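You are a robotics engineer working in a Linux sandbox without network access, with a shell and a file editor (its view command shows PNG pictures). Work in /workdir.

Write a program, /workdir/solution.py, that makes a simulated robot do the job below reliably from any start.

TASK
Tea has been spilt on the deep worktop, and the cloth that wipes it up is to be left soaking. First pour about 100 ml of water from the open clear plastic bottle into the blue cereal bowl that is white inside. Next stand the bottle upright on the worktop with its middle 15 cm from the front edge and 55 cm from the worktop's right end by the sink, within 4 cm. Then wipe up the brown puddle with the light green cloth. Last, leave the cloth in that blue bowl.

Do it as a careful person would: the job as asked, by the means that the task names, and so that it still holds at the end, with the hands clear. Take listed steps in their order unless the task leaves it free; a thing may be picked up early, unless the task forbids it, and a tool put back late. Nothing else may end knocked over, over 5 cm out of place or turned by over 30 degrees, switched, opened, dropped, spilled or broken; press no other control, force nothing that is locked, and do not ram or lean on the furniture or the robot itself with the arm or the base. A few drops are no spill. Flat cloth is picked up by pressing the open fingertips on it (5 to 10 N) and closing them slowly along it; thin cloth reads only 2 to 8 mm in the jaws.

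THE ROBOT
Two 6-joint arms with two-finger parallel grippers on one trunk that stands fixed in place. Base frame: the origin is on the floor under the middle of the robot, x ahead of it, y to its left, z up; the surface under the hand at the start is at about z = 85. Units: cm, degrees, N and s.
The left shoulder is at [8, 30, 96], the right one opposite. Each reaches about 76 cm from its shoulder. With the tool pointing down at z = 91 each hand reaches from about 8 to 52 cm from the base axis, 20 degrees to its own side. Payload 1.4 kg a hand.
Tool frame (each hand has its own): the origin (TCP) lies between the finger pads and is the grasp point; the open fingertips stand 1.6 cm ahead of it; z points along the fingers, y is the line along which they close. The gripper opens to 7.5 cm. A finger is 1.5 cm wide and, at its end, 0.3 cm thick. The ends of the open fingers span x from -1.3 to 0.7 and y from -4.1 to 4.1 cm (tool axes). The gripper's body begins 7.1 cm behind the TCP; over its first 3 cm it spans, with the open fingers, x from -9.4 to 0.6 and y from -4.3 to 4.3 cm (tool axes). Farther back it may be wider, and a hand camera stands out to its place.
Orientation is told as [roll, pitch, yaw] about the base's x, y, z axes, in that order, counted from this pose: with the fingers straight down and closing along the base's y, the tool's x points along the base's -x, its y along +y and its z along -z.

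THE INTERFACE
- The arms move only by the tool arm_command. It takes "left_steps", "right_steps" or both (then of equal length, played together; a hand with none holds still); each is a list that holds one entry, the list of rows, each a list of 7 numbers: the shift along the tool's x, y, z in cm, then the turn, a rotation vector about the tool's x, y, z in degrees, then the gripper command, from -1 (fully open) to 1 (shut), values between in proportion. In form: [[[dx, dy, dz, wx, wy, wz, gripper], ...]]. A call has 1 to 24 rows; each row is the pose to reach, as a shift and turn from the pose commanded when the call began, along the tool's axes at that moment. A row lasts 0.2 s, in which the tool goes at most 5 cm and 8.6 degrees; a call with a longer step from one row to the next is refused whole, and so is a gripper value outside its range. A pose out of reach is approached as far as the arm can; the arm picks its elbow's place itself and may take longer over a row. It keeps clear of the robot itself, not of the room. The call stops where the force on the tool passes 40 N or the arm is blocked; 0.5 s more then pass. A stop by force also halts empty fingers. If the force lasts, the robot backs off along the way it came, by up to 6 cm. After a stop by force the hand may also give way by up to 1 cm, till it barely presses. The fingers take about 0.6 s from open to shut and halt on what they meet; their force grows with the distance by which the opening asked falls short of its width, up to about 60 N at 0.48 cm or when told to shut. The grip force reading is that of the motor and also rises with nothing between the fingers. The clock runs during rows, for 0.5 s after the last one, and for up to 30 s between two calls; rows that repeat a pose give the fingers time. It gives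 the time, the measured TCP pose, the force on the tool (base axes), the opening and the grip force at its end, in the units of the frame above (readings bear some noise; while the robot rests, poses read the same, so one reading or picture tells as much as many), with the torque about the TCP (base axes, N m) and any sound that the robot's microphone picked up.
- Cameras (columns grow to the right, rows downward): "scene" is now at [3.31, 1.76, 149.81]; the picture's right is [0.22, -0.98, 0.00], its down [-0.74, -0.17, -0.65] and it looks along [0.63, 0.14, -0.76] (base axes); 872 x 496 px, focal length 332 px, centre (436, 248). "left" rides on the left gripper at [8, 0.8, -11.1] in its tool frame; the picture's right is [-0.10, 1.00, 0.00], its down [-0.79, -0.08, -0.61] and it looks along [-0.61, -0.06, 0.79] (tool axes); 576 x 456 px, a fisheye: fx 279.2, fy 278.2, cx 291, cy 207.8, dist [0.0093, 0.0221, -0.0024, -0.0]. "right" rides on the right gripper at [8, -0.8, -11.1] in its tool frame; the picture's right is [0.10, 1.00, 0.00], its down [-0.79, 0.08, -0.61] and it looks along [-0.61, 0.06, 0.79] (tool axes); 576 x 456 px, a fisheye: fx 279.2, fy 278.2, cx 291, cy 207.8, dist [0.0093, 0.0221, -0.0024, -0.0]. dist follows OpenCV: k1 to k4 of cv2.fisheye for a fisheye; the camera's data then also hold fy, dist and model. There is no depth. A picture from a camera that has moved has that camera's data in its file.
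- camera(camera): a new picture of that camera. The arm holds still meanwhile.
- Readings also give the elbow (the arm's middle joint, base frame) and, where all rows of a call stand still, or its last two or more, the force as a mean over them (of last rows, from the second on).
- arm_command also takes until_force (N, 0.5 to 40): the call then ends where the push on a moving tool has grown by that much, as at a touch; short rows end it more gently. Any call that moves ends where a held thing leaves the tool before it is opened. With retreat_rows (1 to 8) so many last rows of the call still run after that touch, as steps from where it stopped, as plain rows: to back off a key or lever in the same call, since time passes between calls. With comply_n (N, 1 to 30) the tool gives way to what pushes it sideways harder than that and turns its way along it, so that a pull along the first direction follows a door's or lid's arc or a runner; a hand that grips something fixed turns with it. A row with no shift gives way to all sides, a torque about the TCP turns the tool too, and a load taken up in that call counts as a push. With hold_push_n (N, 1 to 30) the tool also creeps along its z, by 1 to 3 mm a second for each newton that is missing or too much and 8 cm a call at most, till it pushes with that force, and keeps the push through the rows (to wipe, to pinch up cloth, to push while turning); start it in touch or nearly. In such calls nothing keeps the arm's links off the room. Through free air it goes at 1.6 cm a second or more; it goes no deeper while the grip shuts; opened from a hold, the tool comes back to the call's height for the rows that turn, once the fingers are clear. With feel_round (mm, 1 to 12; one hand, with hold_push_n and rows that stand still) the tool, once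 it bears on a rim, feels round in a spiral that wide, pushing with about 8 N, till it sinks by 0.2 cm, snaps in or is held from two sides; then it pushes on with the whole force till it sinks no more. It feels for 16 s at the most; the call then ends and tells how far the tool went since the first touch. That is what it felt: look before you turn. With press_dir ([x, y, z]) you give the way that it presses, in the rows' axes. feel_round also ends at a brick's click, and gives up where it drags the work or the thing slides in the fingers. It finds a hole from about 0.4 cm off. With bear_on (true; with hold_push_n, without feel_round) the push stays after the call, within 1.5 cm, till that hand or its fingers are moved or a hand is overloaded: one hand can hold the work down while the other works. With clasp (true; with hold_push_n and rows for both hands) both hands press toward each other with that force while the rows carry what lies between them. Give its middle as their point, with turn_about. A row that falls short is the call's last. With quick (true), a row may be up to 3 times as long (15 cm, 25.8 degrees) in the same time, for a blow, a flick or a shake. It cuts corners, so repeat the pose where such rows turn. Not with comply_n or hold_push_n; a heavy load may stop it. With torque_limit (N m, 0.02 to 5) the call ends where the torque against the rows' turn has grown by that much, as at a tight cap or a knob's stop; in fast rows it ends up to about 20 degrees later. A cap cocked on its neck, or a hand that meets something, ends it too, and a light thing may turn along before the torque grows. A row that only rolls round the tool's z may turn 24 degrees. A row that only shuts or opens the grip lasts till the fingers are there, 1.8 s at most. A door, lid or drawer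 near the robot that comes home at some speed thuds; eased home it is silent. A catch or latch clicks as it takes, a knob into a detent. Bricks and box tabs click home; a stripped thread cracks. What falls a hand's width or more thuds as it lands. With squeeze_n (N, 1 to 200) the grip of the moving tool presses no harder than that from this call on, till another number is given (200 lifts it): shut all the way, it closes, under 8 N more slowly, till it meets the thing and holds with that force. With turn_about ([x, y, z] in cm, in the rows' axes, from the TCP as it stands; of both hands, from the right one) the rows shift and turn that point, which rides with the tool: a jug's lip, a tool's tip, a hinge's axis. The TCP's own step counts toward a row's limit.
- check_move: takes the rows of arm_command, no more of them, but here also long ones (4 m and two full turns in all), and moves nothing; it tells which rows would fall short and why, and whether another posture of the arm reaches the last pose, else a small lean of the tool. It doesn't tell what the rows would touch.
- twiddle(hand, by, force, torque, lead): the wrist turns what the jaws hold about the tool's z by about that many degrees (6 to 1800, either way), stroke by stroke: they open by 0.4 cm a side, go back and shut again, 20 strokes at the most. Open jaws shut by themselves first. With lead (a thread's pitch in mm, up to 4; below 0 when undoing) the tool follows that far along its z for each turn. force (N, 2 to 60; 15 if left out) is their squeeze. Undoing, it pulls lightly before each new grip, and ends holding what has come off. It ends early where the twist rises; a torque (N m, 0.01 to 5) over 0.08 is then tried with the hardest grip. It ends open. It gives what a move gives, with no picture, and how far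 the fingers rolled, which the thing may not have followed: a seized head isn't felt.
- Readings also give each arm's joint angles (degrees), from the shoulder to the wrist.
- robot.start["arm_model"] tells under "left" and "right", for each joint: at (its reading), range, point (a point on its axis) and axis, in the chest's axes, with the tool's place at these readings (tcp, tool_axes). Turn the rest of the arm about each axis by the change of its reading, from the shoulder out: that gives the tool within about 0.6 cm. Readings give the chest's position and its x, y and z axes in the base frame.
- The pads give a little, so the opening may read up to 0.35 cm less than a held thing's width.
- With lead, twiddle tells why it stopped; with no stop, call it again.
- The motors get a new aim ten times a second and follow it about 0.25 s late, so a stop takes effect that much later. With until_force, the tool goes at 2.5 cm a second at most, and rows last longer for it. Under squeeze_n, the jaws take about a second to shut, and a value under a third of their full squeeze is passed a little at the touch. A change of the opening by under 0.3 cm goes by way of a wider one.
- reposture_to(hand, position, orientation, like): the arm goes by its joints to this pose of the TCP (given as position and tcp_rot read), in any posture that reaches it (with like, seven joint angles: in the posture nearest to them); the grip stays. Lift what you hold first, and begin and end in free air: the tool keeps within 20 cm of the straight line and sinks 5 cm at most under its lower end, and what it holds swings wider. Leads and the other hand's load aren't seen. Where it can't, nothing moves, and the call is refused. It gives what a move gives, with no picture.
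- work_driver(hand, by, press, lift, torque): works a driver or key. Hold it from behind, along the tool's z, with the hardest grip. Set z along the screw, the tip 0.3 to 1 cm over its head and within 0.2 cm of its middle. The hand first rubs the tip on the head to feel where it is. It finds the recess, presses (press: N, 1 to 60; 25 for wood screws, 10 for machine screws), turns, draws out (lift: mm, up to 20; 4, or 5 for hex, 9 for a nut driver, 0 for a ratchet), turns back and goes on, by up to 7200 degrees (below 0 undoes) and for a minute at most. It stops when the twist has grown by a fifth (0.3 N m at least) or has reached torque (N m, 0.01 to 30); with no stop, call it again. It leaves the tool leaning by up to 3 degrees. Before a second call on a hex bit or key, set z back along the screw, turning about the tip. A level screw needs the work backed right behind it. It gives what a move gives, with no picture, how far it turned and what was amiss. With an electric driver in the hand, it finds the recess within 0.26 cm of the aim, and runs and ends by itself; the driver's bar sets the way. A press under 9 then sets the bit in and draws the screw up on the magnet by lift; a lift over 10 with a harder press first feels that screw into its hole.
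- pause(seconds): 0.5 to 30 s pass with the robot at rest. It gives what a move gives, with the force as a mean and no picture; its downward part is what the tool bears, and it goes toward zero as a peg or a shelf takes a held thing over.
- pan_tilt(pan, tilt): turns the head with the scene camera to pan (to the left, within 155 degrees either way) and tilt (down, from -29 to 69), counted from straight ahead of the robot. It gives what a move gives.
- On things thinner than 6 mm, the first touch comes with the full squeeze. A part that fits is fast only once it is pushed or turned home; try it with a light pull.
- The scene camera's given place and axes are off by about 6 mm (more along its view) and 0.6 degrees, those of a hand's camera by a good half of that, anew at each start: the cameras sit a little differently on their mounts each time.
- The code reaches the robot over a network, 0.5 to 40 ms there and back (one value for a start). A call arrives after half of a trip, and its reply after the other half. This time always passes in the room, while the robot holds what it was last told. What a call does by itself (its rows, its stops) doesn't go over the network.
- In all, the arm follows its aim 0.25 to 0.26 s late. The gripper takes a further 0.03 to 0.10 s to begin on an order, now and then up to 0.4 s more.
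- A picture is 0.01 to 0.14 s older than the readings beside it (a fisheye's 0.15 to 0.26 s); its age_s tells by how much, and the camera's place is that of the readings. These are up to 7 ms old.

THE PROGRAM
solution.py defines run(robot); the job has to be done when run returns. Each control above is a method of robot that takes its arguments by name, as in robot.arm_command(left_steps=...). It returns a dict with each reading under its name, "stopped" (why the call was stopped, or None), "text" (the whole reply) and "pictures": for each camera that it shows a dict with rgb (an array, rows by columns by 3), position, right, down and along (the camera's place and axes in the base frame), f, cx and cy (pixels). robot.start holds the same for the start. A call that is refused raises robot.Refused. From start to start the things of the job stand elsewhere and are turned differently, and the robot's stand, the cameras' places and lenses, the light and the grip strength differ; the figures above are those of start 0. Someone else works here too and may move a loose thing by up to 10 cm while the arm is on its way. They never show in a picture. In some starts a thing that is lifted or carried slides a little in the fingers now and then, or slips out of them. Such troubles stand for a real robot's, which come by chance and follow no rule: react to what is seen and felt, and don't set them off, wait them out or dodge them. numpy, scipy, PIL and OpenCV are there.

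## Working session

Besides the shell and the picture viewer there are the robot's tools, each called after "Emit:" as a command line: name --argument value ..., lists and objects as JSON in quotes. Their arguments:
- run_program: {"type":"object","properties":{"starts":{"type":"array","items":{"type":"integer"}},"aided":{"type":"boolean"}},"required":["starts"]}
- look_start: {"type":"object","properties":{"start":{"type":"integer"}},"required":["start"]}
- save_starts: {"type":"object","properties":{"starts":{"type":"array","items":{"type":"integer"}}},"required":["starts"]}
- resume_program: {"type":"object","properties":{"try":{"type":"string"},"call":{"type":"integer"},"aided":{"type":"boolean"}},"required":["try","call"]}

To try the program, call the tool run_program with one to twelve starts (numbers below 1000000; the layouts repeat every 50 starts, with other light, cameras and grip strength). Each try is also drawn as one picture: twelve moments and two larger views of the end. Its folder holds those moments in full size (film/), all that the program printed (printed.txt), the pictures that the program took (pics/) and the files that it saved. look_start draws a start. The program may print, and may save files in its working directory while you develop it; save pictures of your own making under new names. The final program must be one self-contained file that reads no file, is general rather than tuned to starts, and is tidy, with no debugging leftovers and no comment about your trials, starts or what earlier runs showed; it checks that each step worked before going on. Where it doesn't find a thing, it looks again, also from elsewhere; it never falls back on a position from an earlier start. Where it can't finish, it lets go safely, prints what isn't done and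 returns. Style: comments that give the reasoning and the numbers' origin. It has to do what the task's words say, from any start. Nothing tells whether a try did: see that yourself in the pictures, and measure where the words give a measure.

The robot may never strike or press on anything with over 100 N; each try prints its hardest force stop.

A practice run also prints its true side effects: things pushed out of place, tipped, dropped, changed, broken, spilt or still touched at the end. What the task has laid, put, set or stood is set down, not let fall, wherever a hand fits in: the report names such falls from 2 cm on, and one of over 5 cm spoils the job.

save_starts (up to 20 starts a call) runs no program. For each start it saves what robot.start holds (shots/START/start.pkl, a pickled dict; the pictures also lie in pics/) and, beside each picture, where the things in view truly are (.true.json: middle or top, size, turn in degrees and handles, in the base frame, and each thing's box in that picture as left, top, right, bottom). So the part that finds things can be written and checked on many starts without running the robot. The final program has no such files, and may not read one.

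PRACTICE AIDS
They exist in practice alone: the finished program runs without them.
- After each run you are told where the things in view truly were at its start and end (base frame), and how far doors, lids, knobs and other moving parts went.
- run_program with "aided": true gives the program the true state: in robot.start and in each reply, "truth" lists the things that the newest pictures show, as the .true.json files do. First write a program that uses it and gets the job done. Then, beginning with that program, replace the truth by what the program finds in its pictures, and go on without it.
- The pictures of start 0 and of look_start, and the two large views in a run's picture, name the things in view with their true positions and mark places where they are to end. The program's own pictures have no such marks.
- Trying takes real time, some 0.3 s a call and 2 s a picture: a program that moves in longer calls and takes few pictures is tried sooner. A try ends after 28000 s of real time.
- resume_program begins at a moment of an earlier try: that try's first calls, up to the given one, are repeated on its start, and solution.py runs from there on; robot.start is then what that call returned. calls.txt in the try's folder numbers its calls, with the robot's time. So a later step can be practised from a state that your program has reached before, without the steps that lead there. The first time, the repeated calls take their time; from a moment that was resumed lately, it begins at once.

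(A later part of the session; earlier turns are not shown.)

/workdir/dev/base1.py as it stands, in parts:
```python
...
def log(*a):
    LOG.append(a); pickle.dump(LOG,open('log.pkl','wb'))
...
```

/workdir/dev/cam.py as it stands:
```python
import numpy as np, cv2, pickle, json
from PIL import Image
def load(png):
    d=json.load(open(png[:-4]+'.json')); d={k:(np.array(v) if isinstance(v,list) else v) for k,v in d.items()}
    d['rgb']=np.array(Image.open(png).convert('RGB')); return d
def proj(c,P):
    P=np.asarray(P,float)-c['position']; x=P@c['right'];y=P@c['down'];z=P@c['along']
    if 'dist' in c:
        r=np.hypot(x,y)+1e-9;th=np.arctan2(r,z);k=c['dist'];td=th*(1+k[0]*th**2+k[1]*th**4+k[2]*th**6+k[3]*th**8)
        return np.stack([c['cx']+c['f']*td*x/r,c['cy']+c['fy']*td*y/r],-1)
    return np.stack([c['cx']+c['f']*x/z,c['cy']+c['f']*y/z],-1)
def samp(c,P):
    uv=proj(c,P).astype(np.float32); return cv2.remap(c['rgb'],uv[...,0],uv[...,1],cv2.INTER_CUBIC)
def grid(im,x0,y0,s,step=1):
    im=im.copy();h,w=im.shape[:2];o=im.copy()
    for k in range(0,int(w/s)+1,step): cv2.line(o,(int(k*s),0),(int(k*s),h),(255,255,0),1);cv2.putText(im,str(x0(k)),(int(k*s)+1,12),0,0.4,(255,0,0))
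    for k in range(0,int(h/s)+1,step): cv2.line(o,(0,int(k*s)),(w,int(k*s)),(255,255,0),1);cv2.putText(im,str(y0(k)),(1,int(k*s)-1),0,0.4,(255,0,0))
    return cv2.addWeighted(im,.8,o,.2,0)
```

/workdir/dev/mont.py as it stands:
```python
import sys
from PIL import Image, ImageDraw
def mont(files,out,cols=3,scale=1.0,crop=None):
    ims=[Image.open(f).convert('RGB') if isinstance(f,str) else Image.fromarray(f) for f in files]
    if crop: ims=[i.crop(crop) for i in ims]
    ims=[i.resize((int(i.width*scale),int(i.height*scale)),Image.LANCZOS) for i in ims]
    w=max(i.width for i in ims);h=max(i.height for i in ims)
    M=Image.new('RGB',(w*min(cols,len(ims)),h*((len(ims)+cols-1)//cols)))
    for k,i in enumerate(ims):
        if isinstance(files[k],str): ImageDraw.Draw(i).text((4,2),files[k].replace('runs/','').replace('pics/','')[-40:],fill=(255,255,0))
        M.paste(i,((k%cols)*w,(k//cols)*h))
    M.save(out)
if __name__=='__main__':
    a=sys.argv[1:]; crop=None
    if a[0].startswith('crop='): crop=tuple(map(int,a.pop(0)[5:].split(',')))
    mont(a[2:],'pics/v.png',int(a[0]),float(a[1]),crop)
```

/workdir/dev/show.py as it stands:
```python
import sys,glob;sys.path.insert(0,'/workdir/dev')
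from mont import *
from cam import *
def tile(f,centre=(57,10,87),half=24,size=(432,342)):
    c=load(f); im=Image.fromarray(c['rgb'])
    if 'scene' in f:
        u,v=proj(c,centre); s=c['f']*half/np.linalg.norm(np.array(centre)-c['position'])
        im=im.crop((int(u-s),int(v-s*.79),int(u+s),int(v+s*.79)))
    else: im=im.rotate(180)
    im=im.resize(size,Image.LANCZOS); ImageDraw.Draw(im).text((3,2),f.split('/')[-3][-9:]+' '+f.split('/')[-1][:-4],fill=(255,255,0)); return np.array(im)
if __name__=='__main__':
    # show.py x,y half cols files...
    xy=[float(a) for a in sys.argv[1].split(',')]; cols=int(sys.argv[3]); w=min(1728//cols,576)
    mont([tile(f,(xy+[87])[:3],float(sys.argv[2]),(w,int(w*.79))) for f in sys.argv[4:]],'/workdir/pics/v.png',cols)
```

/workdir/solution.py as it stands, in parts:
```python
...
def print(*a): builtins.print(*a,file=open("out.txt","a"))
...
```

Emit:
run_program --starts '[0,3,8,10,12,26,30,37]' --aided true

```text
start 0: the program ran to its end; ended at 67 s after 98 calls; force stops 0; side effects: none; picture: runs/007_start0/film.png
truly, at the start (base frame, cm): water bottle middle [54.9, -15.7, 95.6], turned -13.0 degrees; cereal bowl middle [50.6, -1.6, 88.4], turned -103.0 degrees; deep worktop top [70.0, -1.0, 85.0], turned -90.0 degrees; light green cloth middle [62.8, 14.9, 86.2], its own corners [[66.5, 22.6, 85.4], [70.4, 16.4, 85.3], [66.4, 19.2, 86.7], [68.8, 21.0, 85.3]], 31% lying open; lid middle [38.0, -10.0, 85.6], turned -90.0 degrees; mug middle [62.5, -42.5, 89.7], turned 110.0 degrees; bin handle middle [68.6, 38.0, 94.6], turned to -0.0 degrees (shut 0.0, open 147.0); top left drawer middle [53.1, 49.0, 68.3], slid to 0.0 (shut 0.0, open 42.0); bin pedal middle [70.3, 38.0, 87.1], turned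 to -0.0 degrees (shut 0.0, open 7.0); teaspoon middle [63.5, -53.5, 85.7], turned -5.0 degrees; top right drawer middle [53.1, -3.0, 68.3], slid to 0.0 (shut 0.0, open 42.0); milk jug middle [73.5, -47.5, 90.0], turned 10.0 degrees; kitchen scale tare button middle [75.9, -39.0, 86.9], slid to -0.0 (shut 0.0, open 0.2); bin liner middle [75.9, 37.8, 102.0]; pedal bin middle [78.5, 38.0, 98.6], turned -90.0 degrees; soap dispenser middle [79.0, -12.5, 91.8], turned 0.0 degrees
truly, at the end (base frame, cm): water bottle middle [44.5, -24.4, 95.6], turned -20.0 degrees; cereal bowl middle [50.6, -1.6, 88.4], turned -103.0 degrees; deep worktop top [70.0, -1.0, 85.0], turned -90.0 degrees; light green cloth middle [62.8, 14.9, 86.2], its own corners [[66.5, 22.6, 85.4], [70.4, 16.4, 85.3], [66.4, 19.2, 86.7], [68.8, 21.0, 85.3]], 31% lying open; lid middle [38.0, -10.0, 85.6], turned -90.0 degrees; mug middle [62.5, -42.5, 89.7], turned 110.0 degrees; top right drawer middle [53.1, -3.0, 68.3], slid to 0.0 (shut 0.0, open 42.0); teaspoon middle [63.5, -53.5, 85.7], turned -5.0 degrees; milk jug middle [73.5, -47.5, 90.0], turned 10.0 degrees; soap dispenser pump middle [78.0, -12.5, 100.8], slid to -0.0 (shut 0.0, open 1.3); soap dispenser middle [79.0, -12.5, 91.8], turned 0.0 degrees
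truly, parts that move: bin handle turns from 0 (shut) to 147 (open) degrees: -0 at the start, -0 to -0 on the way, -0 at the end; top left drawer slides from 0 (shut) to 420 (open) mm: 0 at the start, 0 to 0 on the way, 0 at the end; bin pedal turns from 0 (shut) to 7 (open) degrees: -0 at the start, -0 to -0 on the way, -0 at the end; top right drawer slides from 0 (shut) to 420 (open) mm: 0 at the start, 0 to 0 on the way, 0 at the end; kitchen scale tare button slides from 0 (shut) to 2 (open) mm: -0 at the start, -0 to -0 on the way, -0 at the end; soap dispenser pump slides from 0 (shut) to 13 (open) mm: -0 at the start, -0 to -0 on the way, -0 at the end

start 3: the program ran to its end; ended at 70 s after 99 calls; force stops 0; side effects: none; picture: runs/007_start3/film.png
truly, at the start (base frame, cm): water bottle middle [65.2, -34.5, 95.6], turned -49.0 degrees; cereal bowl middle [67.8, -9.4, 88.4], turned -7.0 degrees; deep worktop top [80.0, -6.0, 85.0], turned -90.0 degrees; light green cloth middle [72.8, 9.9, 86.2], its own corners [[76.5, 17.6, 85.4], [80.4, 11.4, 85.3], [76.4, 14.2, 86.7], [78.8, 16.0, 85.3]], 31% lying open; lid middle [48.0, -15.0, 85.6], turned -90.0 degrees; top left drawer middle [63.1, 44.0, 68.3], slid to 0.0 (shut 0.0, open 42.0); mug middle [72.5, -47.5, 89.7], turned 110.0 degrees; top right drawer middle [63.1, -8.0, 68.3], slid to 0.0 (shut 0.0, open 42.0); bin handle middle [78.6, 33.0, 94.6], turned to -0.0 degrees (shut 0.0, open 147.0); bin pedal middle [80.3, 33.0, 87.1], turned to -0.0 degrees (shut 0.0, open 7.0)
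truly, at the end (base frame, cm): water bottle middle [54.5, -30.1, 95.6], turned -43.0 degrees; cereal bowl middle [67.8, -9.4, 88.4], turned -7.0 degrees; deep worktop top [80.0, -6.0, 85.0], turned -90.0 degrees; light green cloth middle [72.8, 9.9, 86.2], its own corners [[76.5, 17.6, 85.4], [80.4, 11.4, 85.3], [76.4, 14.2, 86.7], [78.8, 16.0, 85.3]], 31% lying open; lid middle [48.0, -15.0, 85.6], turned -90.0 degrees; mug middle [72.5, -47.5, 89.7], turned 110.0 degrees; top right drawer middle [63.1, -8.0, 68.3], slid to 0.0 (shut 0.0, open 42.0); teaspoon middle [73.5, -58.5, 85.7], turned -5.0 degrees; milk jug middle [83.5, -52.5, 90.0], turned 10.0 degrees; soap dispenser pump middle [88.0, -17.5, 100.8], slid to -0.0 (shut 0.0, open 1.3); bin handle middle [78.6, 33.0, 94.6], turned to -0.0 degrees (shut 0.0, open 147.0)
truly, parts that move: top left drawer slides from 0 (shut) to 420 (open) mm: 0 at the start, 0 to 0 on the way, 0 at the end; top right drawer slides from 0 (shut) to 420 (open) mm: 0 at the start, 0 to 0 on the way, 0 at the end; bin handle turns from 0 (shut) to 147 (open) degrees: -0 at the start, -0 to -0 on the way, -0 at the end; bin pedal turns from 0 (shut) to 7 (open) degrees: -0 at the start, -0 to -0 on the way, -0 at the end; soap dispenser pump slides from 0 (shut) to 13 (open) mm: -0 at the start, -0 to -0 on the way, -0 at the end; kettle switch turns from 0 (shut) to 14 (open) degrees: 0 at the start, 0 to 0 on the way, 0 at the end; kitchen scale tare button slides from 0 (shut) to 2 (open) mm: -0 at the start, -0 to -0 on the way, -0 at the end; hand vacuum power button slides from 0 (shut) to 2 (open) mm: -0 at the start, -0 to -0 on the way, -0 at the end

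start 8: the program ran to its end; ended at 68 s after 100 calls; force stops 0; side effects: none; picture: runs/007_start8/film.png
truly, at the start (base frame, cm): water bottle middle [51.8, -25.2, 95.6], turned 83.0 degrees; cereal bowl middle [53.4, -8.4, 88.4], turned 87.0 degrees; deep worktop top [70.0, -6.0, 85.0], turned -90.0 degrees; light green cloth middle [62.8, 9.9, 86.2], its own corners [[66.5, 17.6, 85.4], [70.4, 11.4, 85.3], [66.4, 14.2, 86.7], [68.8, 16.0, 85.3]], 31% lying open; lid middle [38.0, -15.0, 85.6], turned -90.0 degrees; top left drawer middle [53.1, 44.0, 68.3], slid to 0.0 (shut 0.0, open 42.0); bin handle middle [68.6, 33.0, 94.6], turned to -0.0 degrees (shut 0.0, open 147.0); bin pedal middle [70.3, 33.0, 87.1], turned to -0.0 degrees (shut 0.0, open 7.0); mug middle [62.5, -47.5, 89.7], turned 110.0 degrees; top right drawer middle [53.1, -8.0, 68.3], slid to 0.0 (shut 0.0, open 42.0); bin liner middle [75.9, 32.8, 102.0]; pedal bin middle [78.5, 33.0, 98.6], turned -90.0 degrees; spray bottle middle [63.5, 63.5, 98.5], turned -110.0 degrees
truly, at the end (base frame, cm): water bottle middle [44.4, -29.9, 95.6], turned 75.0 degrees; cereal bowl middle [53.4, -8.4, 88.4], turned 87.0 degrees; deep worktop top [70.0, -6.0, 85.0], turned -90.0 degrees; light green cloth middle [62.8, 9.9, 86.2], its own corners [[66.5, 17.6, 85.4], [70.4, 11.4, 85.3], [66.4, 14.2, 86.7], [68.8, 16.0, 85.3]], 31% lying open; lid middle [38.0, -15.0, 85.6], turned -90.0 degrees; mug middle [62.5, -47.5, 89.7], turned 110.0 degrees; top right drawer middle [53.1, -8.0, 68.3], slid to 0.0 (shut 0.0, open 42.0); teaspoon middle [63.5, -58.5, 85.7], turned -5.0 degrees; bin handle middle [68.6, 33.0, 94.6], turned to -0.0 degrees (shut 0.0, open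 147.0); milk jug middle [73.5, -52.5, 90.0], turned 10.0 degrees; soap dispenser pump middle [78.0, -17.5, 100.8], slid to -0.0 (shut 0.0, open 1.3); soap dispenser middle [79.0, -17.5, 91.8], turned 0.0 degrees
truly, parts that move: top left drawer slides from 0 (shut) to 420 (open) mm: 0 at the start, 0 to 0 on the way, 0 at the end; bin handle turns from 0 (shut) to 147 (open) degrees: -0 at the start, -0 to -0 on the way, -0 at the end; bin pedal turns from 0 (shut) to 7 (open) degrees: -0 at the start, -0 to -0 on the way, -0 at the end; top right drawer slides from 0 (shut) to 420 (open) mm: 0 at the start, 0 to 0 on the way, 0 at the end; soap dispenser pump slides from 0 (shut) to 13 (open) mm: -0 at the start, -0 to -0 on the way, -0 at the end; kitchen scale tare button slides from 0 (shut) to 2 (open) mm: -0 at the start, -0 to -0 on the way, -0 at the end

start 10: the program ran to its end; ended at 69 s after 97 calls; force stops 0; side effects: none; picture: runs/007_start10/film.png
truly, at the start (base frame, cm): water bottle middle [65.2, -35.1, 95.6], turned -151.0 degrees; cereal bowl middle [54.8, -8.9, 88.4], turned -86.0 degrees; deep worktop top [70.0, -6.0, 85.0], turned -90.0 degrees; light green cloth middle [62.8, 9.9, 86.2], its own corners [[66.5, 17.6, 85.4], [70.4, 11.4, 85.3], [66.4, 14.2, 86.7], [68.8, 16.0, 85.3]], 31% lying open; lid middle [38.0, -15.0, 85.6], turned -90.0 degrees; top left drawer middle [53.1, 44.0, 68.3], slid to 0.0 (shut 0.0, open 42.0); mug middle [62.5, -47.5, 89.7], turned 110.0 degrees; bin handle middle [68.6, 33.0, 94.6], turned to -0.0 degrees (shut 0.0, open 147.0); bin pedal middle [70.3, 33.0, 87.1], turned to -0.0 degrees (shut 0.0, open 7.0); top right drawer middle [53.1, -8.0, 68.3], slid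 to 0.0 (shut 0.0, open 42.0); bin liner middle [75.9, 32.8, 102.0]; teaspoon middle [63.5, -58.5, 85.7], turned -5.0 degrees; kitchen scale tare button middle [75.9, -44.0, 86.9], slid to -0.0 (shut 0.0, open 0.2); pedal bin middle [78.5, 33.0, 98.6], turned -90.0 degrees; milk jug middle [73.5, -52.5, 90.0], turned 10.0 degrees; soap dispenser middle [79.0, -17.5, 91.8], turned 0.0 degrees
truly, at the end (base frame, cm): water bottle middle [44.4, -30.4, 95.6], turned -147.0 degrees; cereal bowl middle [54.6, -8.6, 88.4], turned -83.0 degrees; deep worktop top [70.0, -6.0, 85.0], turned -90.0 degrees; light green cloth middle [62.8, 9.9, 86.2], its own corners [[66.5, 17.6, 85.4], [70.4, 11.4, 85.3], [66.4, 14.2, 86.7], [68.8, 16.0, 85.3]], 31% lying open; lid middle [38.0, -15.0, 85.6], turned -90.0 degrees; mug middle [62.5, -47.5, 89.7], turned 110.0 degrees; top right drawer middle [53.1, -8.0, 68.3], slid to 0.0 (shut 0.0, open 42.0); teaspoon middle [63.5, -58.5, 85.7], turned -5.0 degrees; milk jug middle [73.5, -52.5, 90.0], turned 10.0 degrees; bin handle middle [68.6, 33.0, 94.6], turned to -0.0 degrees (shut 0.0, open 147.0); soap dispenser pump middle [78.0, -17.5, 100.8], slid to -0.0 (shut 0.0, open 1.3)
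truly, parts that move: top left drawer slides from 0 (shut) to 420 (open) mm: 0 at the start, 0 to 0 on the way, 0 at the end; bin handle turns from 0 (shut) to 147 (open) degrees: -0 at the start, -0 to -0 on the way, -0 at the end; bin pedal turns from 0 (shut) to 7 (open) degrees: -0 at the start, -0 to -0 on the way, -0 at the end; top right drawer slides from 0 (shut) to 420 (open) mm: 0 at the start, 0 to 0 on the way, 0 at the end; kitchen scale tare button slides from 0 (shut) to 2 (open) mm: -0 at the start, -0 to -0 on the way, -0 at the end; soap dispenser pump slides from 0 (shut) to 13 (open) mm: -0 at the start, -0 to -0 on the way, -0 at the end; kettle switch turns from 0 (shut) to 14 (open) degrees: 0 at the start, 0 to 0 on the way, 0 at the end

start 12: the program ran to its end; ended at 69 s after 98 calls; force stops 0; side effects: none; picture: runs/007_start12/film.png
truly, at the start (base frame, cm): water bottle middle [65.9, -4.3, 95.6], turned -146.0 degrees; cereal bowl middle [50.3, 3.9, 88.4], turned 174.0 degrees; deep worktop top [70.0, 4.0, 85.0], turned -90.0 degrees; light green cloth middle [62.8, 19.9, 86.2], its own corners [[66.5, 27.6, 85.4], [70.4, 21.4, 85.3], [66.4, 24.2, 86.7], [68.8, 26.0, 85.3]], 31% lying open; mug middle [62.5, -37.5, 89.7], turned 110.0 degrees; lid middle [38.0, -5.0, 85.6], turned -90.0 degrees; bin handle middle [68.6, 43.0, 94.6], turned to -0.0 degrees (shut 0.0, open 147.0); teaspoon middle [63.5, -48.5, 85.7], turned -5.0 degrees; bin pedal middle [70.3, 43.0, 87.1], turned to -0.0 degrees (shut 0.0, open 7.0); top left drawer middle [53.1, 54.0, 68.3], slid to 0.0 (shut 0.0, open 42.0); milk jug middle [73.5, -42.5, 90.0], turned 10.0 degrees; kitchen scale tare button middle [75.9, -34.0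, 86.9], slid to -0.0 (shut 0.0, open 0.2); top right drawer middle [53.1, 2.0, 68.3], slid to 0.0 (shut 0.0, open 42.0); bin liner middle [75.9, 42.8, 102.0]; pedal bin middle [78.5, 43.0, 98.6], turned -90.0 degrees; measuring jug middle [63.5, -63.5, 92.2], turned -90.0 degrees
truly, at the end (base frame, cm): water bottle middle [45.2, -19.9, 95.6], turned -153.0 degrees; cereal bowl middle [50.3, 3.9, 88.4], turned 174.0 degrees; deep worktop top [70.0, 4.0, 85.0], turned -90.0 degrees; light green cloth middle [62.8, 19.9, 86.2], its own corners [[66.5, 27.6, 85.4], [70.4, 21.4, 85.3], [66.4, 24.2, 86.7], [68.8, 26.0, 85.3]], 31% lying open; lid middle [38.0, -5.0, 85.6], turned -90.0 degrees; mug middle [62.5, -37.5, 89.7], turned 110.0 degrees; top right drawer middle [53.1, 2.0, 68.3], slid to 0.0 (shut 0.0, open 42.0); teaspoon middle [63.5, -48.5, 85.7], turned -5.0 degrees; milk jug middle [73.5, -42.5, 90.0], turned 10.0 degrees; soap dispenser pump middle [78.0, -7.5, 100.8], slid to -0.0 (shut 0.0, open 1.3)
truly, parts that move: bin handle turns from 0 (shut) to 147 (open) degrees: -0 at the start, -0 to -0 on the way, -0 at the end; bin pedal turns from 0 (shut) to 7 (open) degrees: -0 at the start, -0 to -0 on the way, -0 at the end; top left drawer slides from 0 (shut) to 420 (open) mm: 0 at the start, 0 to 0 on the way, 0 at the end; kitchen scale tare button slides from 0 (shut) to 2 (open) mm: -0 at the start, -0 to -0 on the way, -0 at the end; top right drawer slides from 0 (shut) to 420 (open) mm: 0 at the start, 0 to 0 on the way, 0 at the end; soap dispenser pump slides from 0 (shut) to 13 (open) mm: -0 at the start, -0 to -0 on the way, -0 at the end

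start 26: the program ran to its end; ended at 68 s after 100 calls; force stops 0; side effects: none; picture: runs/007_start26/film.png
truly, at the start (base frame, cm): water bottle middle [60.0, -23.4, 95.6], turned 72.0 degrees; cereal bowl middle [56.2, -1.8, 88.4], turned 13.0 degrees; deep worktop top [75.0, 4.0, 85.0], turned -90.0 degrees; light green cloth middle [67.8, 19.9, 86.2], its own corners [[71.5, 27.6, 85.4], [75.4, 21.4, 85.3], [71.4, 24.2, 86.7], [73.8, 26.0, 85.3]], 31% lying open; lid middle [43.0, -5.0, 85.6], turned -90.0 degrees; mug middle [67.5, -37.5, 89.7], turned 110.0 degrees; teaspoon middle [68.5, -48.5, 85.7], turned -5.0 degrees; top left drawer middle [58.1, 54.0, 68.3], slid to 0.0 (shut 0.0, open 42.0); bin handle middle [73.6, 43.0, 94.6], turned to -0.0 degrees (shut 0.0, open 147.0); bin pedal middle [75.3, 43.0, 87.1], turned to -0.0 degrees (shut 0.0, open 7.0); top right drawer middle [58.1, 2.0, 68.3], slid to 0.0 (shut 0.0, open 42.0); milk jug middle [78.5, -42.5, 90.0], turned 10.0 degrees; kitchen scale tare button middle [80.9, -34.0, 86.9], slid to -0.0 (shut 0.0, open 0.2); measuring jug middle [68.5, -63.5, 92.2], turned -90.0 degrees; bin liner middle [80.9, 42.8, 102.0]
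truly, at the end (base frame, cm): water bottle middle [49.3, -20.2, 95.6], turned 79.0 degrees; cereal bowl middle [56.2, -1.8, 88.4], turned 13.0 degrees; deep worktop top [75.0, 4.0, 85.0], turned -90.0 degrees; light green cloth middle [67.8, 19.9, 86.2], its own corners [[71.5, 27.6, 85.4], [75.4, 21.4, 85.3], [71.4, 24.2, 86.7], [73.8, 26.0, 85.3]], 31% lying open; lid middle [43.0, -5.0, 85.6], turned -90.0 degrees; mug middle [67.5, -37.5, 89.7], turned 110.0 degrees; top right drawer middle [58.1, 2.0, 68.3], slid to 0.0 (shut 0.0, open 42.0); teaspoon middle [68.5, -48.5, 85.7], turned -5.0 degrees; milk jug middle [78.5, -42.5, 90.0], turned 10.0 degrees; soap dispenser pump middle [83.0, -7.5, 100.8], slid to -0.0 (shut 0.0, open 1.3)
truly, parts that move: top left drawer slides from 0 (shut) to 420 (open) mm: 0 at the start, 0 to 0 on the way, 0 at the end; bin handle turns from 0 (shut) to 147 (open) degrees: -0 at the start, -0 to -0 on the way, -0 at the end; bin pedal turns from 0 (shut) to 7 (open) degrees: -0 at the start, -0 to -0 on the way, -0 at the end; top right drawer slides from 0 (shut) to 420 (open) mm: 0 at the start, 0 to 0 on the way, 0 at the end; kitchen scale tare button slides from 0 (shut) to 2 (open) mm: -0 at the start, -0 to -0 on the way, -0 at the end; soap dispenser pump slides from 0 (shut) to 13 (open) mm: -0 at the start, -0 to -0 on the way, -0 at the end; kettle switch turns from 0 (shut) to 14 (open) degrees: 0 at the start, 0 to 0 on the way, 0 at the end

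start 30: the program crashed; ended at 27 s after 31 calls; force stops 0; side effects: water bottle is still touched; picture: runs/007_start30/film.png
truly, at the start (base frame, cm): water bottle middle [63.8, -15.3, 95.6], turned -52.0 degrees; cereal bowl middle [68.4, 4.4, 88.4], turned 93.0 degrees; deep worktop top [80.0, 4.0, 85.0], turned -90.0 degrees; light green cloth middle [72.8, 19.9, 86.2], its own corners [[76.5, 27.6, 85.4], [80.4, 21.4, 85.3], [76.4, 24.2, 86.7], [78.8, 26.0, 85.3]], 31% lying open; lid middle [48.0, -5.0, 85.6], turned -90.0 degrees; mug middle [72.5, -37.5, 89.7], turned 110.0 degrees; top left drawer middle [63.1, 54.0, 68.3], slid to 0.0 (shut 0.0, open 42.0); teaspoon middle [73.5, -48.5, 85.7], turned -5.0 degrees; bin handle middle [78.6, 43.0, 94.6], turned to -0.0 degrees (shut 0.0, open 147.0); top right drawer middle [63.1, 2.0, 68.3], slid to 0.0 (shut 0.0, open 42.0); bin pedal middle [80.3, 43.0, 87.1], turned to -0.0 degrees (shut 0.0, open 7.0); milk jug middle [83.5, -42.5, 90.0], turned 10.0 degrees
truly, at the end (base frame, cm): water bottle middle [68.1, -12.7, 95.5], turned -47.0 degrees; cereal bowl middle [68.4, 4.4, 88.4], turned 93.0 degrees; light green cloth middle [72.8, 19.9, 86.2], its own corners [[76.5, 27.6, 85.4], [80.4, 21.4, 85.3], [76.4, 24.2, 86.7], [78.8, 26.0, 85.3]], 31% lying open; soap dispenser pump middle [88.0, -7.5, 100.8], slid to -0.0 (shut 0.0, open 1.3); soap dispenser middle [89.0, -7.5, 91.8], turned 0.0 degrees; lid middle [48.0, -5.0, 85.6], turned -90.0 degrees; sponge middle [100.0, -5.0, 86.6]; mug middle [72.5, -37.5, 89.7], turned 110.0 degrees; water bowl middle [94.5, 12.5, 89.2], turned -90.0 degrees; kitchen scale middle [94.5, -28.5, 85.9], turned -90.0 degrees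; milk jug middle [83.5, -42.5, 90.0], turned 10.0 degrees; top right drawer middle [63.1, 2.0, 68.3], slid to 0.0 (shut 0.0, open 42.0); hand vacuum power button middle [113.4, -26.4, 100.2], slid to -0.0 (shut 0.0, open 0.2); hand vacuum middle [113.4, -18.4, 92.6], turned -90.0 degrees; teaspoon middle [73.5, -48.5, 85.7], turned -5.0 degrees; bin handle middle [78.6, 43.0, 94.6], turned to -0.0 degrees (shut 0.0, open 147.0)
truly, parts that move: top left drawer slides from 0 (shut) to 420 (open) mm: 0 at the start, 0 to 0 on the way, 0 at the end; bin handle turns from 0 (shut) to 147 (open) degrees: -0 at the start, -0 to -0 on the way, -0 at the end; top right drawer slides from 0 (shut) to 420 (open) mm: 0 at the start, 0 to 0 on the way, 0 at the end; bin pedal turns from 0 (shut) to 7 (open) degrees: -0 at the start, -0 to -0 on the way, -0 at the end; soap dispenser pump slides from 0 (shut) to 13 (open) mm: -0 at the start, -0 to -0 on the way, -0 at the end; kitchen scale tare button slides from 0 (shut) to 2 (open) mm: -0 at the start, -0 to -0 on the way, -0 at the end; hand vacuum power button slides from 0 (shut) to 2 (open) mm: -0 at the start, -0 to -0 on the way, -0 at the end
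Traceback (most recent call last):
  File "solution.py", line 262, in run
    A.move(*pose(68),w=5); A.settle(0.5,2); pics(robot,['right','left','scene'],B)
    ~~~~~~^^^^^^^^^^^^^^^
  File "solution.py", line 77, in move
    return s.send(s.line((s.gp,s.gR,s.g,s.gF),(p,R,g,F),v,w,n),**kw)
           ~~~~~~^^^^^^^^^^^^^^^^^^^^^^^^^^^^^^^^^^^^^^^^^^^^^^^^^^^
  File "solution.py", line 64, in send
    r=s.robot.arm_command(**{s.side+'_steps':[rows]},**kw)
Refused: row 9 steps farther than a row can; nothing moved

start 37: the program ran to its end; ended at 67 s after 97 calls; force stops 0; side effects: none; picture: runs/007_start37/film.png
truly, at the start (base frame, cm): water bottle middle [76.8, -26.1, 95.6], turned 4.0 degrees; cereal bowl middle [60.8, -5.7, 88.4], turned 163.0 degrees; deep worktop top [80.0, -1.0, 85.0], turned -90.0 degrees; light green cloth middle [72.8, 14.9, 86.2], its own corners [[76.5, 22.6, 85.4], [80.4, 16.4, 85.3], [76.4, 19.2, 86.7], [78.8, 21.0, 85.3]], 31% lying open; lid middle [48.0, -10.0, 85.6], turned -90.0 degrees; mug middle [72.5, -42.5, 89.7], turned 110.0 degrees; top left drawer middle [63.1, 49.0, 68.3], slid to 0.0 (shut 0.0, open 42.0); bin handle middle [78.6, 38.0, 94.6], turned to -0.0 degrees (shut 0.0, open 147.0); top right drawer middle [63.1, -3.0, 68.3], slid to 0.0 (shut 0.0, open 42.0); bin pedal middle [80.3, 38.0, 87.1], turned to -0.0 degrees (shut 0.0, open 7.0); teaspoon middle [73.5, -53.5, 85.7], turned -5.0 degrees
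truly, at the end (base frame, cm): water bottle middle [54.7, -25.1, 95.6], turned 13.0 degrees; cereal bowl middle [60.8, -5.7, 88.4], turned 163.0 degrees; deep worktop top [80.0, -1.0, 85.0], turned -90.0 degrees; light green cloth middle [72.8, 14.9, 86.2], its own corners [[76.5, 22.6, 85.4], [80.4, 16.4, 85.3], [76.4, 19.2, 86.7], [78.8, 21.0, 85.3]], 31% lying open; lid middle [48.0, -10.0, 85.6], turned -90.0 degrees; mug middle [72.5, -42.5, 89.7], turned 110.0 degrees; top right drawer middle [63.1, -3.0, 68.3], slid to 0.0 (shut 0.0, open 42.0); teaspoon middle [73.5, -53.5, 85.7], turned -5.0 degrees; milk jug middle [83.5, -47.5, 90.0], turned 10.0 degrees; soap dispenser pump middle [88.0, -12.5, 100.8], slid to -0.0 (shut 0.0, open 1.3); soap dispenser middle [89.0, -12.5, 91.8], turned 0.0 degrees
truly, parts that move: top left drawer slides from 0 (shut) to 420 (open) mm: 0 at the start, 0 to 0 on the way, 0 at the end; bin handle turns from 0 (shut) to 147 (open) degrees: -0 at the start, -0 to -0 on the way, -0 at the end; top right drawer slides from 0 (shut) to 420 (open) mm: 0 at the start, 0 to 0 on the way, 0 at the end; bin pedal turns from 0 (shut) to 7 (open) degrees: -0 at the start, -0 to -0 on the way, -0 at the end; soap dispenser pump slides from 0 (shut) to 13 (open) mm: -0 at the start, -0 to -0 on the way, -0 at the end; kettle switch turns from 0 (shut) to 14 (open) degrees: 0 at the start, 0 to 0 on the way, 0 at the end; kitchen scale tare button slides from 0 (shut) to 2 (open) mm: -0 at the start, -0 to -0 on the way, -0 at the end
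```

```bash
cd /workdir; ls -l --time-style=full-iso runs/007*/log.pkl | awk '{print $7,$9}'; cat runs/007_start0/out.txt | cut -c1-150
```

```text
22:54:58.608632318 runs/007_start0/log.pkl
23:01:10.531288955 runs/007_start10/log.pkl
22:56:09.896634924 runs/007_start12/log.pkl
22:59:13.018604159 runs/007_start26/log.pkl
22:55:59.401335100 runs/007_start3/log.pkl
22:45:43.642860222 runs/007_start30/log.pkl
23:01:08.660645843 runs/007_start37/log.pkl
22:55:22.492633191 runs/007_start8/log.pkl
t=1.0 r p [ 34.49 -30.01  92.91] err [ 0.49 -0.01 -0.09] [-0.  -0.2 -0. ] F [ 4.3 -0.4  0.9] w 7.49 0.0  2s
t=3.3 r p [ 36.   -29.06  99.19] err [ 0.   -0.06  0.19] [ 0.2   0.41 -0.24] F [ 2.1 -1.7  2.3] w 7.49 0.1  4s
bottle [ 0.59 -0.21] 0.71522653 0.18925346 bowl [ 0.44 -0.02]
t=11.6 r p [ 43.8  -19.43  94.83] err [-0.15 -0.24 -0.37] [-0.22  0.66 -0.29] F [-4.1 -1.9  0. ] w 7.49 0.1  3s
t=12.5 r p [ 43.94 -19.24  95.07] err [-0.01 -0.05 -0.13] [ 0.03  0.01 -0.1 ] F [-1.  -0.8 -0.3] w 7.49 0.1  2s
  hand [-0.09  0.4   1.18] [-0.03 -0.01  1.  ] 0.68
t=13.5 r p [ 48.25 -17.09  96.21] err [0.18 0.13 0.53] [ 0.3  -1.06  0.3 ] F [-4.4 -2.8 -0.8] w 7.49 0.0  2s
t=14.4 r p [ 48.11 -17.13  95.82] err [0.04 0.09 0.14] [-0.01 -0.11  0.01] F [-1.  -1.1  0.6] w 7.49 0.1  2s
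  hand [0.15 0.47 1.11] [-0.04 -0.01  1.  ] 0.72
t=15.4 r p [ 51.02 -16.21  95.64] err [-0.18  0.12  0.03] [ 0.02 -0.2   0.01] F [-2.  -2.2  1.2] w 7.49 0.1  2s
  hand [0.27 0.44 1.17] [-0.04 -0.02  1.  ] 0.72
t=16.8 r p [ 54.98 -15.11  95.85] err [-0.19  0.15  0.18] [ 0.02 -0.2  -0.09] F [-5.2 -1.3 -1.2] w 7.49 0.1  2s
t=17.7 r p [ 55.1  -15.17  95.45] err [-0.07  0.09 -0.22] [-0.09  0.18 -0.19] F [-3.6 -0.8 -1.2] w 7.49 0.0  1s
    water bottle {'centre': [54.9, -15.7, 95.6], 'tilt': 0}
t=19.0 r p [ 55.23 -15.44  95.54] err [ 0.06 -0.18 -0.13] [-0.31  0.22 -0.35] F [-6.4 -2.4 -0.8] w 5.98 33.5  3s
    water bottle {'centre': [54.9, -15.7, 95.6], 'tilt': 0}
t=20.6 r p [ 55.32 -15.31  95.8 ] err [ 0.15 -0.05 -0.87] [-0.34  0.94 -0.18] F [-4.4 -1.4 -5.6] w 5.98 32.9  4s
t=22.1 r p [ 55.61 -15.35 102.62] err [ 0.44 -0.09 -1.05] [-0.33  1.05 -0.19] F [-4.5 -1.8 -8.3] w 5.98 33.5  5s
    water bottle {'centre': [55.2, -15.5, 102.5], 'tilt': 1}
t=23.6 r p [ 58.27 -12.93 103.64] err [0.03 0.06 0.1 ] [ 0.38 -0.23 -0.06] F [-11.1  -1.7  -6.9] w 5.98 33.1  4s
t=24.6 l p [36.45 29.91 94.2 ] err [-0.23 -0.04 -0.36] [ 0.01  0.8  -0.2 ] F [-0.4  0.7 -1.5] w 7.49 0.0  2s
t=26.3 l p [ 33.45  10.33 103.05] err [-0.4  -0.12  0.05] [-0.44  0.06 -0.1 ] F [-5.3  3.7 -3.8] w 7.49 0.0  4s
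    water bottle {'centre': [57.9, -13.0, 103.6], 'tilt': 1}
t=29.6 r p [ 58.54 -13.   102.38] err [ 0.3  -0.01  0.34] [0.77 0.18 0.12] F [-0.2  0.4  0.9] w 5.98 33.3  7s
    water bottle {'centre': [58.0, -12.8, 101.8], 'tilt': 67}
t=30.8 r p [ 58.62 -12.96 102.57] err [0.38 0.03 0.53] [0.97 0.03 0.17] F [ 0.   0.2 -2.2] w 5.98 33.4  18s
    water bottle {'centre': [58.1, -12.7, 101.9], 'tilt': 71}
t=34.0 r p [ 58.5  -12.99 102.58] err [0.26 0.   0.54] [ 1.19 -0.02  0.18] F [ 0.  -0.8 -1.7] w 5.98 33.3  16s
    water bottle {'centre': [58.0, -12.8, 101.9], 'tilt': 74}
t=37.1 r p [ 58.56 -13.01 102.42] err [ 0.32 -0.02  0.38] [0.95 0.04 0.16] F [ 1.4 -0.3 -1.8] w 5.98 33.9  13s
    water bottle {'centre': [58.1, -12.8, 101.7], 'tilt': 76}
t=40.3 r p [ 58.55 -12.99 102.49] err [0.31 0.   0.45] [1.   0.16 0.15] F [ 0.1 -0.6 -0.7] w 5.98 33.6  12s
    water bottle {'centre': [58.1, -12.7, 101.8], 'tilt': 78}
t=43.5 r p [ 58.58 -12.93 102.53] err [0.34 0.06 0.49] [ 1.15 -0.36  0.11] F [ 1.7 -1.5 -4.1] w 5.98 33.8  19s
    water bottle {'centre': [58.1, -12.7, 101.8], 'tilt': 79}
t=46.7 r p [ 58.58 -12.95 102.67] err [0.34 0.04 0.63] [ 0.98 -0.35  0.08] F [ 3.6  2.6 -2.2] w 5.98 33.6  21s
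    water bottle {'centre': [58.1, -12.6, 101.9], 'tilt': 81}
t=49.9 r p [ 58.54 -12.94 102.83] err [0.3  0.05 0.79] [ 1.13 -0.37  0.14] F [-1.5 -0.8 -0.1] w 5.98 33.2  23s
    water bottle {'centre': [58.1, -12.7, 102.1], 'tilt': 81}
t=53.7 r p [ 58.23 -12.73 100.33] err [-0.01  0.26 -1.71] [-0.39  1.66  0.18] F [ 1.1  1.1 -6.9] w 5.98 33.8  30s
    water bottle {'centre': [57.6, -12.3, 99.8], 'tilt': 59}
t=56.4 r p [ 58.14 -12.93 101.98] err [-0.1   0.06 -0.06] [-0.14 -0.09  0.11] F [-9.  -1.2 -4.9] w 5.98 33.2  8s
    water bottle {'centre': [57.8, -13.1, 101.9], 'tilt': 1}
t=58.8 r p [ 45.14 -24.42 103.61] err [0.4  0.11 0.07] [-0.2  -0.03  0.4 ] F [ 4.1  0.8 -2.5] w 5.98 33.6  6s
t=59.9 r p [ 44.73 -24.48  97.94] err [-0.01  0.05 -0.1 ] [-0.24  0.47  0.4 ] F [-0.7  0.3 -0.1] w 5.98 33.6  3s
    water bottle {'centre': [44.3, -24.5, 98.0], 'tilt': 0}
t=61.5 r p [ 44.92 -24.4   95.6 ] err [0.18 0.13 0.06] [-0.21  0.27  0.4 ] F [-0.5 -0.9  1.6] w 5.98 33.4  4s
t=63.0 r p [ 44.88 -24.41  95.53] err [ 0.14  0.12 -0.01] [-0.13  0.39  0.28] F [2.3 0.8 2.9] w 5.98 33.2  4s
    water bottle {'centre': [44.5, -24.5, 95.7], 'tilt': 0}
t=65.2 r p [ 44.88 -24.4   95.53] err [ 0.14  0.13 -0.01] [-0.13  0.39  0.38] F [ 0.1  0.3 -0.6] w 7.49 0.1  5s
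    water bottle {'centre': [44.5, -24.4, 95.6], 'tilt': 0}
t=66.9 r p [ 36.2  -25.72  95.81] err [0.38 0.07 0.27] [-0.03 -0.    0.27] F [0.5 0.8 2. ] w 7.49 0.0  4s
    water bottle {'centre': [44.5, -24.4, 95.6], 'tilt': 0}
    cereal bowl {'centre': [50.6, -1.6, 88.4], 'tilt': 0}
```

```bash
cd /workdir; for s in 3 8 10 12 26 30 37; do echo == $s $(grep '^bottle' runs/007_start$s/out.txt); grep hand runs/007_start$s/out.txt | tr -d '\n'; echo; grep 'water bottle' runs/007_start$s/out.txt | sed "s/.*'centre': \[[^,]*,[^,]*, //; s/\], 'tilt': /:/; s/}//" | tr '\n' ' '; echo; done; grep -c unreach runs/007*/out.txt | tr '\n' ' '; python3 - <<'E'
import pickle
last=None
for e in pickle.load(open('runs/007_start10/log.pkl','rb')):
    t=e[7]['truth'] if e[0]=='move' else e[3]
    b=[(x['centre'],x['yaw']) for x in t if x['name']=='cereal bowl']
    if e[0]=='move': m=(e[7]['time_s'],e[1],e[7]['right_position'])
    if b and b!=last: print(m,b); last=b
E
cat > dev/bowls.py <<'E'
import sys,json,glob;sys.path.insert(0,'dev')
from show import *
T=[]
for st in (0,3,26,37):
    t={x['name']:x for x in json.load(open(f'shots/{st}/pics/000_scene.true.json'))['things']}; b=t['cereal bowl']['centre']
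    S=sorted(glob.glob(f'runs/007_start{st}/pics/*scene.png'));L=sorted(glob.glob(f'runs/007_start{st}/pics/*left.png'))
    for f in (S[-11],S[-7],S[-3],L[-10],L[-6],L[-2]):
        c=load(f);u,v=proj(c,np.array(b)+[0,0,3]);s=c['f']*10/np.linalg.norm(b-c['position'])
        im=Image.fromarray(c['rgb']).crop((int(u-s),int(v-s),int(u+s),int(v+s))).resize((288,288),Image.LANCZOS)
        T.append(np.array(im.rotate(180) if 'left' in f else im))
mont(T,'pics/v.png',6)
E
python3 dev/bowls.py
```

```text
== 3 bottle [ 0.48 -0.34] 0.70027184 0.27146977 bowl [ 0.45 -0.07]
  hand [ 0.26 -0.06  0.59] [-0.01 -0.01  1.  ] 0.64  hand [0.24 0.09 0.44] [ 0.02 -0.02  1.  ] 0.64  hand [ 0.46 -0.19  0.6 ] [-0.02 -0.03  1.  ] 0.6
95.6:0 95.7:1 101.8:2 103.9:0 101.6:68 101.7:73 101.7:76 101.5:78 101.5:80 101.5:81 101.7:82 102.1:83 99.0:61 101.3:2 97.8:2 95.7:2 95.6:0 95.6:0 
== 8 bottle [0.46 0.04] 0.71308744 0.18567939 bowl [0.43 0.06]
  hand [ 0.47  0.68 -0.41] [0.02 0.05 1.  ] 0.75  hand [0.32 0.21 0.19] [0.01 0.04 1.  ] 0.72  hand [ 0.56 -0.15  0.31] [-0.02  0.04  1.  ] 0.71
95.6:0 95.7:1 102.9:2 104.1:1 101.6:66 101.4:71 101.3:74 101.3:76 101.3:78 101.4:79 101.5:80 101.6:81 99.4:59 101.2:1 97.7:2 95.7:2 95.6:0 95.6:0 
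== 10 bottle [ 0.84 -0.16] 0.81560177 0.19219826 bowl [ 0.61 -0.01]
  hand [-1.37 -0.58 -0.9 ] [-0.06 -0.1   0.99] 0.3  hand [-2.04 -0.39 -1.27] [-0.07 -0.07  0.99] 0.28  hand [-0.56 -0.94 -1.41] [-0.04 -0.02  1.  ] 0.26t=32.2 r p [ 59.2  -22.67  96.66] err [-0.29 -0.3  -3.  ] [-1.21  6.26  0.26] F [-0.1  0.7 -1.6] w 6.07 31.8 stopped in row 3 (right hand): the arm was blocked; the commanded pose is now the measured one 49st=35.9 r p [ 59.28 -22.86  96.65] err [-0.21 -0.49 -3.01] [-0.92  5.66 -0.16] F [-0.1 -0.8 -0.2] w 6.03 32.3 stopped in row 3 (right hand): the arm was blocked; the commanded pose is now the measured one 36st=46.0 r p [ 59.46 -22.78  97.49] err [-0.03 -0.41 -2.17] [-0.04  4.25 -0.15] F [ 0.7 -1.9  0.2] w 6.03 31.3 stopped in row 3 (right hand): the arm was blocked (hand on something outside); the commanded pose is now the measured one 41s
95.7:2 95.7:2 101.7:4 102.7:5 99.0:66 95.5:70 95.3:73 96.0:75 96.0:77 95.8:78 96.2:79 96.2:81 97.9:59 102.5:2 98.2:2 95.7:2 95.7:2 95.6:0 
== 12 bottle [ 0.31 -0.18] 0.7343769 0.13848343 bowl [ 0.28 -0.03]
  hand [0.02 0.43 0.41] [-0.01  0.01  1.  ] 0.69  hand [0.06 0.24 0.35] [0.01 0.02 1.  ] 0.69  hand [ 0.39 -0.    0.55] [-0.02  0.    1.  ] 0.67
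95.6:0 95.6:0 101.5:1 102.0:1 101.4:67 101.5:72 101.3:75 101.4:77 101.3:79 101.5:80 101.6:81 102.0:82 99.3:60 101.4:1 97.6:1 95.7:1 95.6:0 95.6:0 
== 26 bottle [ 0.77 -0.07] 0.61192864 0.0 bowl [0.5 0.01]
  hand [ 0.04  0.43 -1.95] [-0.07 -0.03  1.  ] 0.46  hand [-0.66  0.19  2.44] [-0.04 -0.03  1.  ] 0.67  hand [-0.13  0.33  2.53] [-0.05 -0.04  1.  ] 0.69
95.6:0 95.7:0 101.9:1 103.8:1 101.5:67 101.5:72 101.6:75 101.6:77 101.7:79 101.8:80 101.9:82 102.1:83 99.3:60 101.4:1 97.7:0 95.7:0 95.6:0 95.6:0 
== 30 bottle [0.8 0.03] 0.7747867 0.0 bowl [0.68 0.16]
  hand [-0.16  0.48  0.81] [ 0.02 -0.04  1.  ] 0.57  hand [-0.08  0.19  0.84] [ 0.01 -0.03  1.  ] 0.58  hand [0.34 0.2  0.96] [-0.01 -0.03  1.  ] 0.59t=22.0 r p [ 65.36 -14.69 106.71] err [1.22 0.41 3.25] [ 1.38 -6.36 -0.38] F [4.1 0.6 1.4] w 2.27 25.8 stopped in row 5 (right hand): the held thing left the tool; the commanded pose is now the measured one 5s
95.6:0 95.7:1 95.7:1 95.5:28 
== 37 bottle [ 0.35 -0.22] 0.75190663 0.0 bowl [ 0.26 -0.11]
  hand [ 0.63 -0.03 -0.49] [ 0.   -0.03  1.  ] 0.7  hand [ 0.81  0.02 -0.56] [ 0.01 -0.03  1.  ] 0.69  hand [ 0.97 -0.09 -0.2 ] [ 0.   -0.06  1.  ] 0.56
95.6:0 95.7:1 104.0:2 101.6:3 102.2:70 102.1:74 102.0:77 102.0:79 102.2:82 102.3:83 102.7:84 102.9:85 100.2:62 102.1:3 98.3:3 95.8:3 95.6:0 95.6:0 
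runs/007_start0/out.txt:0 runs/007_start10/out.txt:0 runs/007_start12/out.txt:0 runs/007_start26/out.txt:0 runs/007_start3/out.txt:0 runs/007_start30/out.txt:15 runs/007_start37/out.txt:1 runs/007_start8/out.txt:0 (1.0, 'right', [34.27, -29.98, 92.77]) [([54.8, -8.9, 88.4], -86.0)]
(35.9, 'right', [59.28, -22.86, 96.65]) [([54.8, -8.9, 88.6], -86.0)]
(39.1, 'right', [59.48, -22.44, 97.76]) [([54.7, -8.7, 88.4], -84.0)]
(46.0, 'right', [59.46, -22.78, 97.49]) [([54.7, -8.9, 88.6], -84.0)]
(49.3, 'right', [59.46, -22.3, 98.13]) [([54.7, -8.7, 88.4], -83.0)]
(52.5, 'right', [59.5, -22.28, 98.27]) [([54.6, -8.7, 88.4], -82.0)]
(56.5, 'right', [59.53, -22.06, 98.45]) [([54.6, -8.6, 88.4], -83.0)]
```

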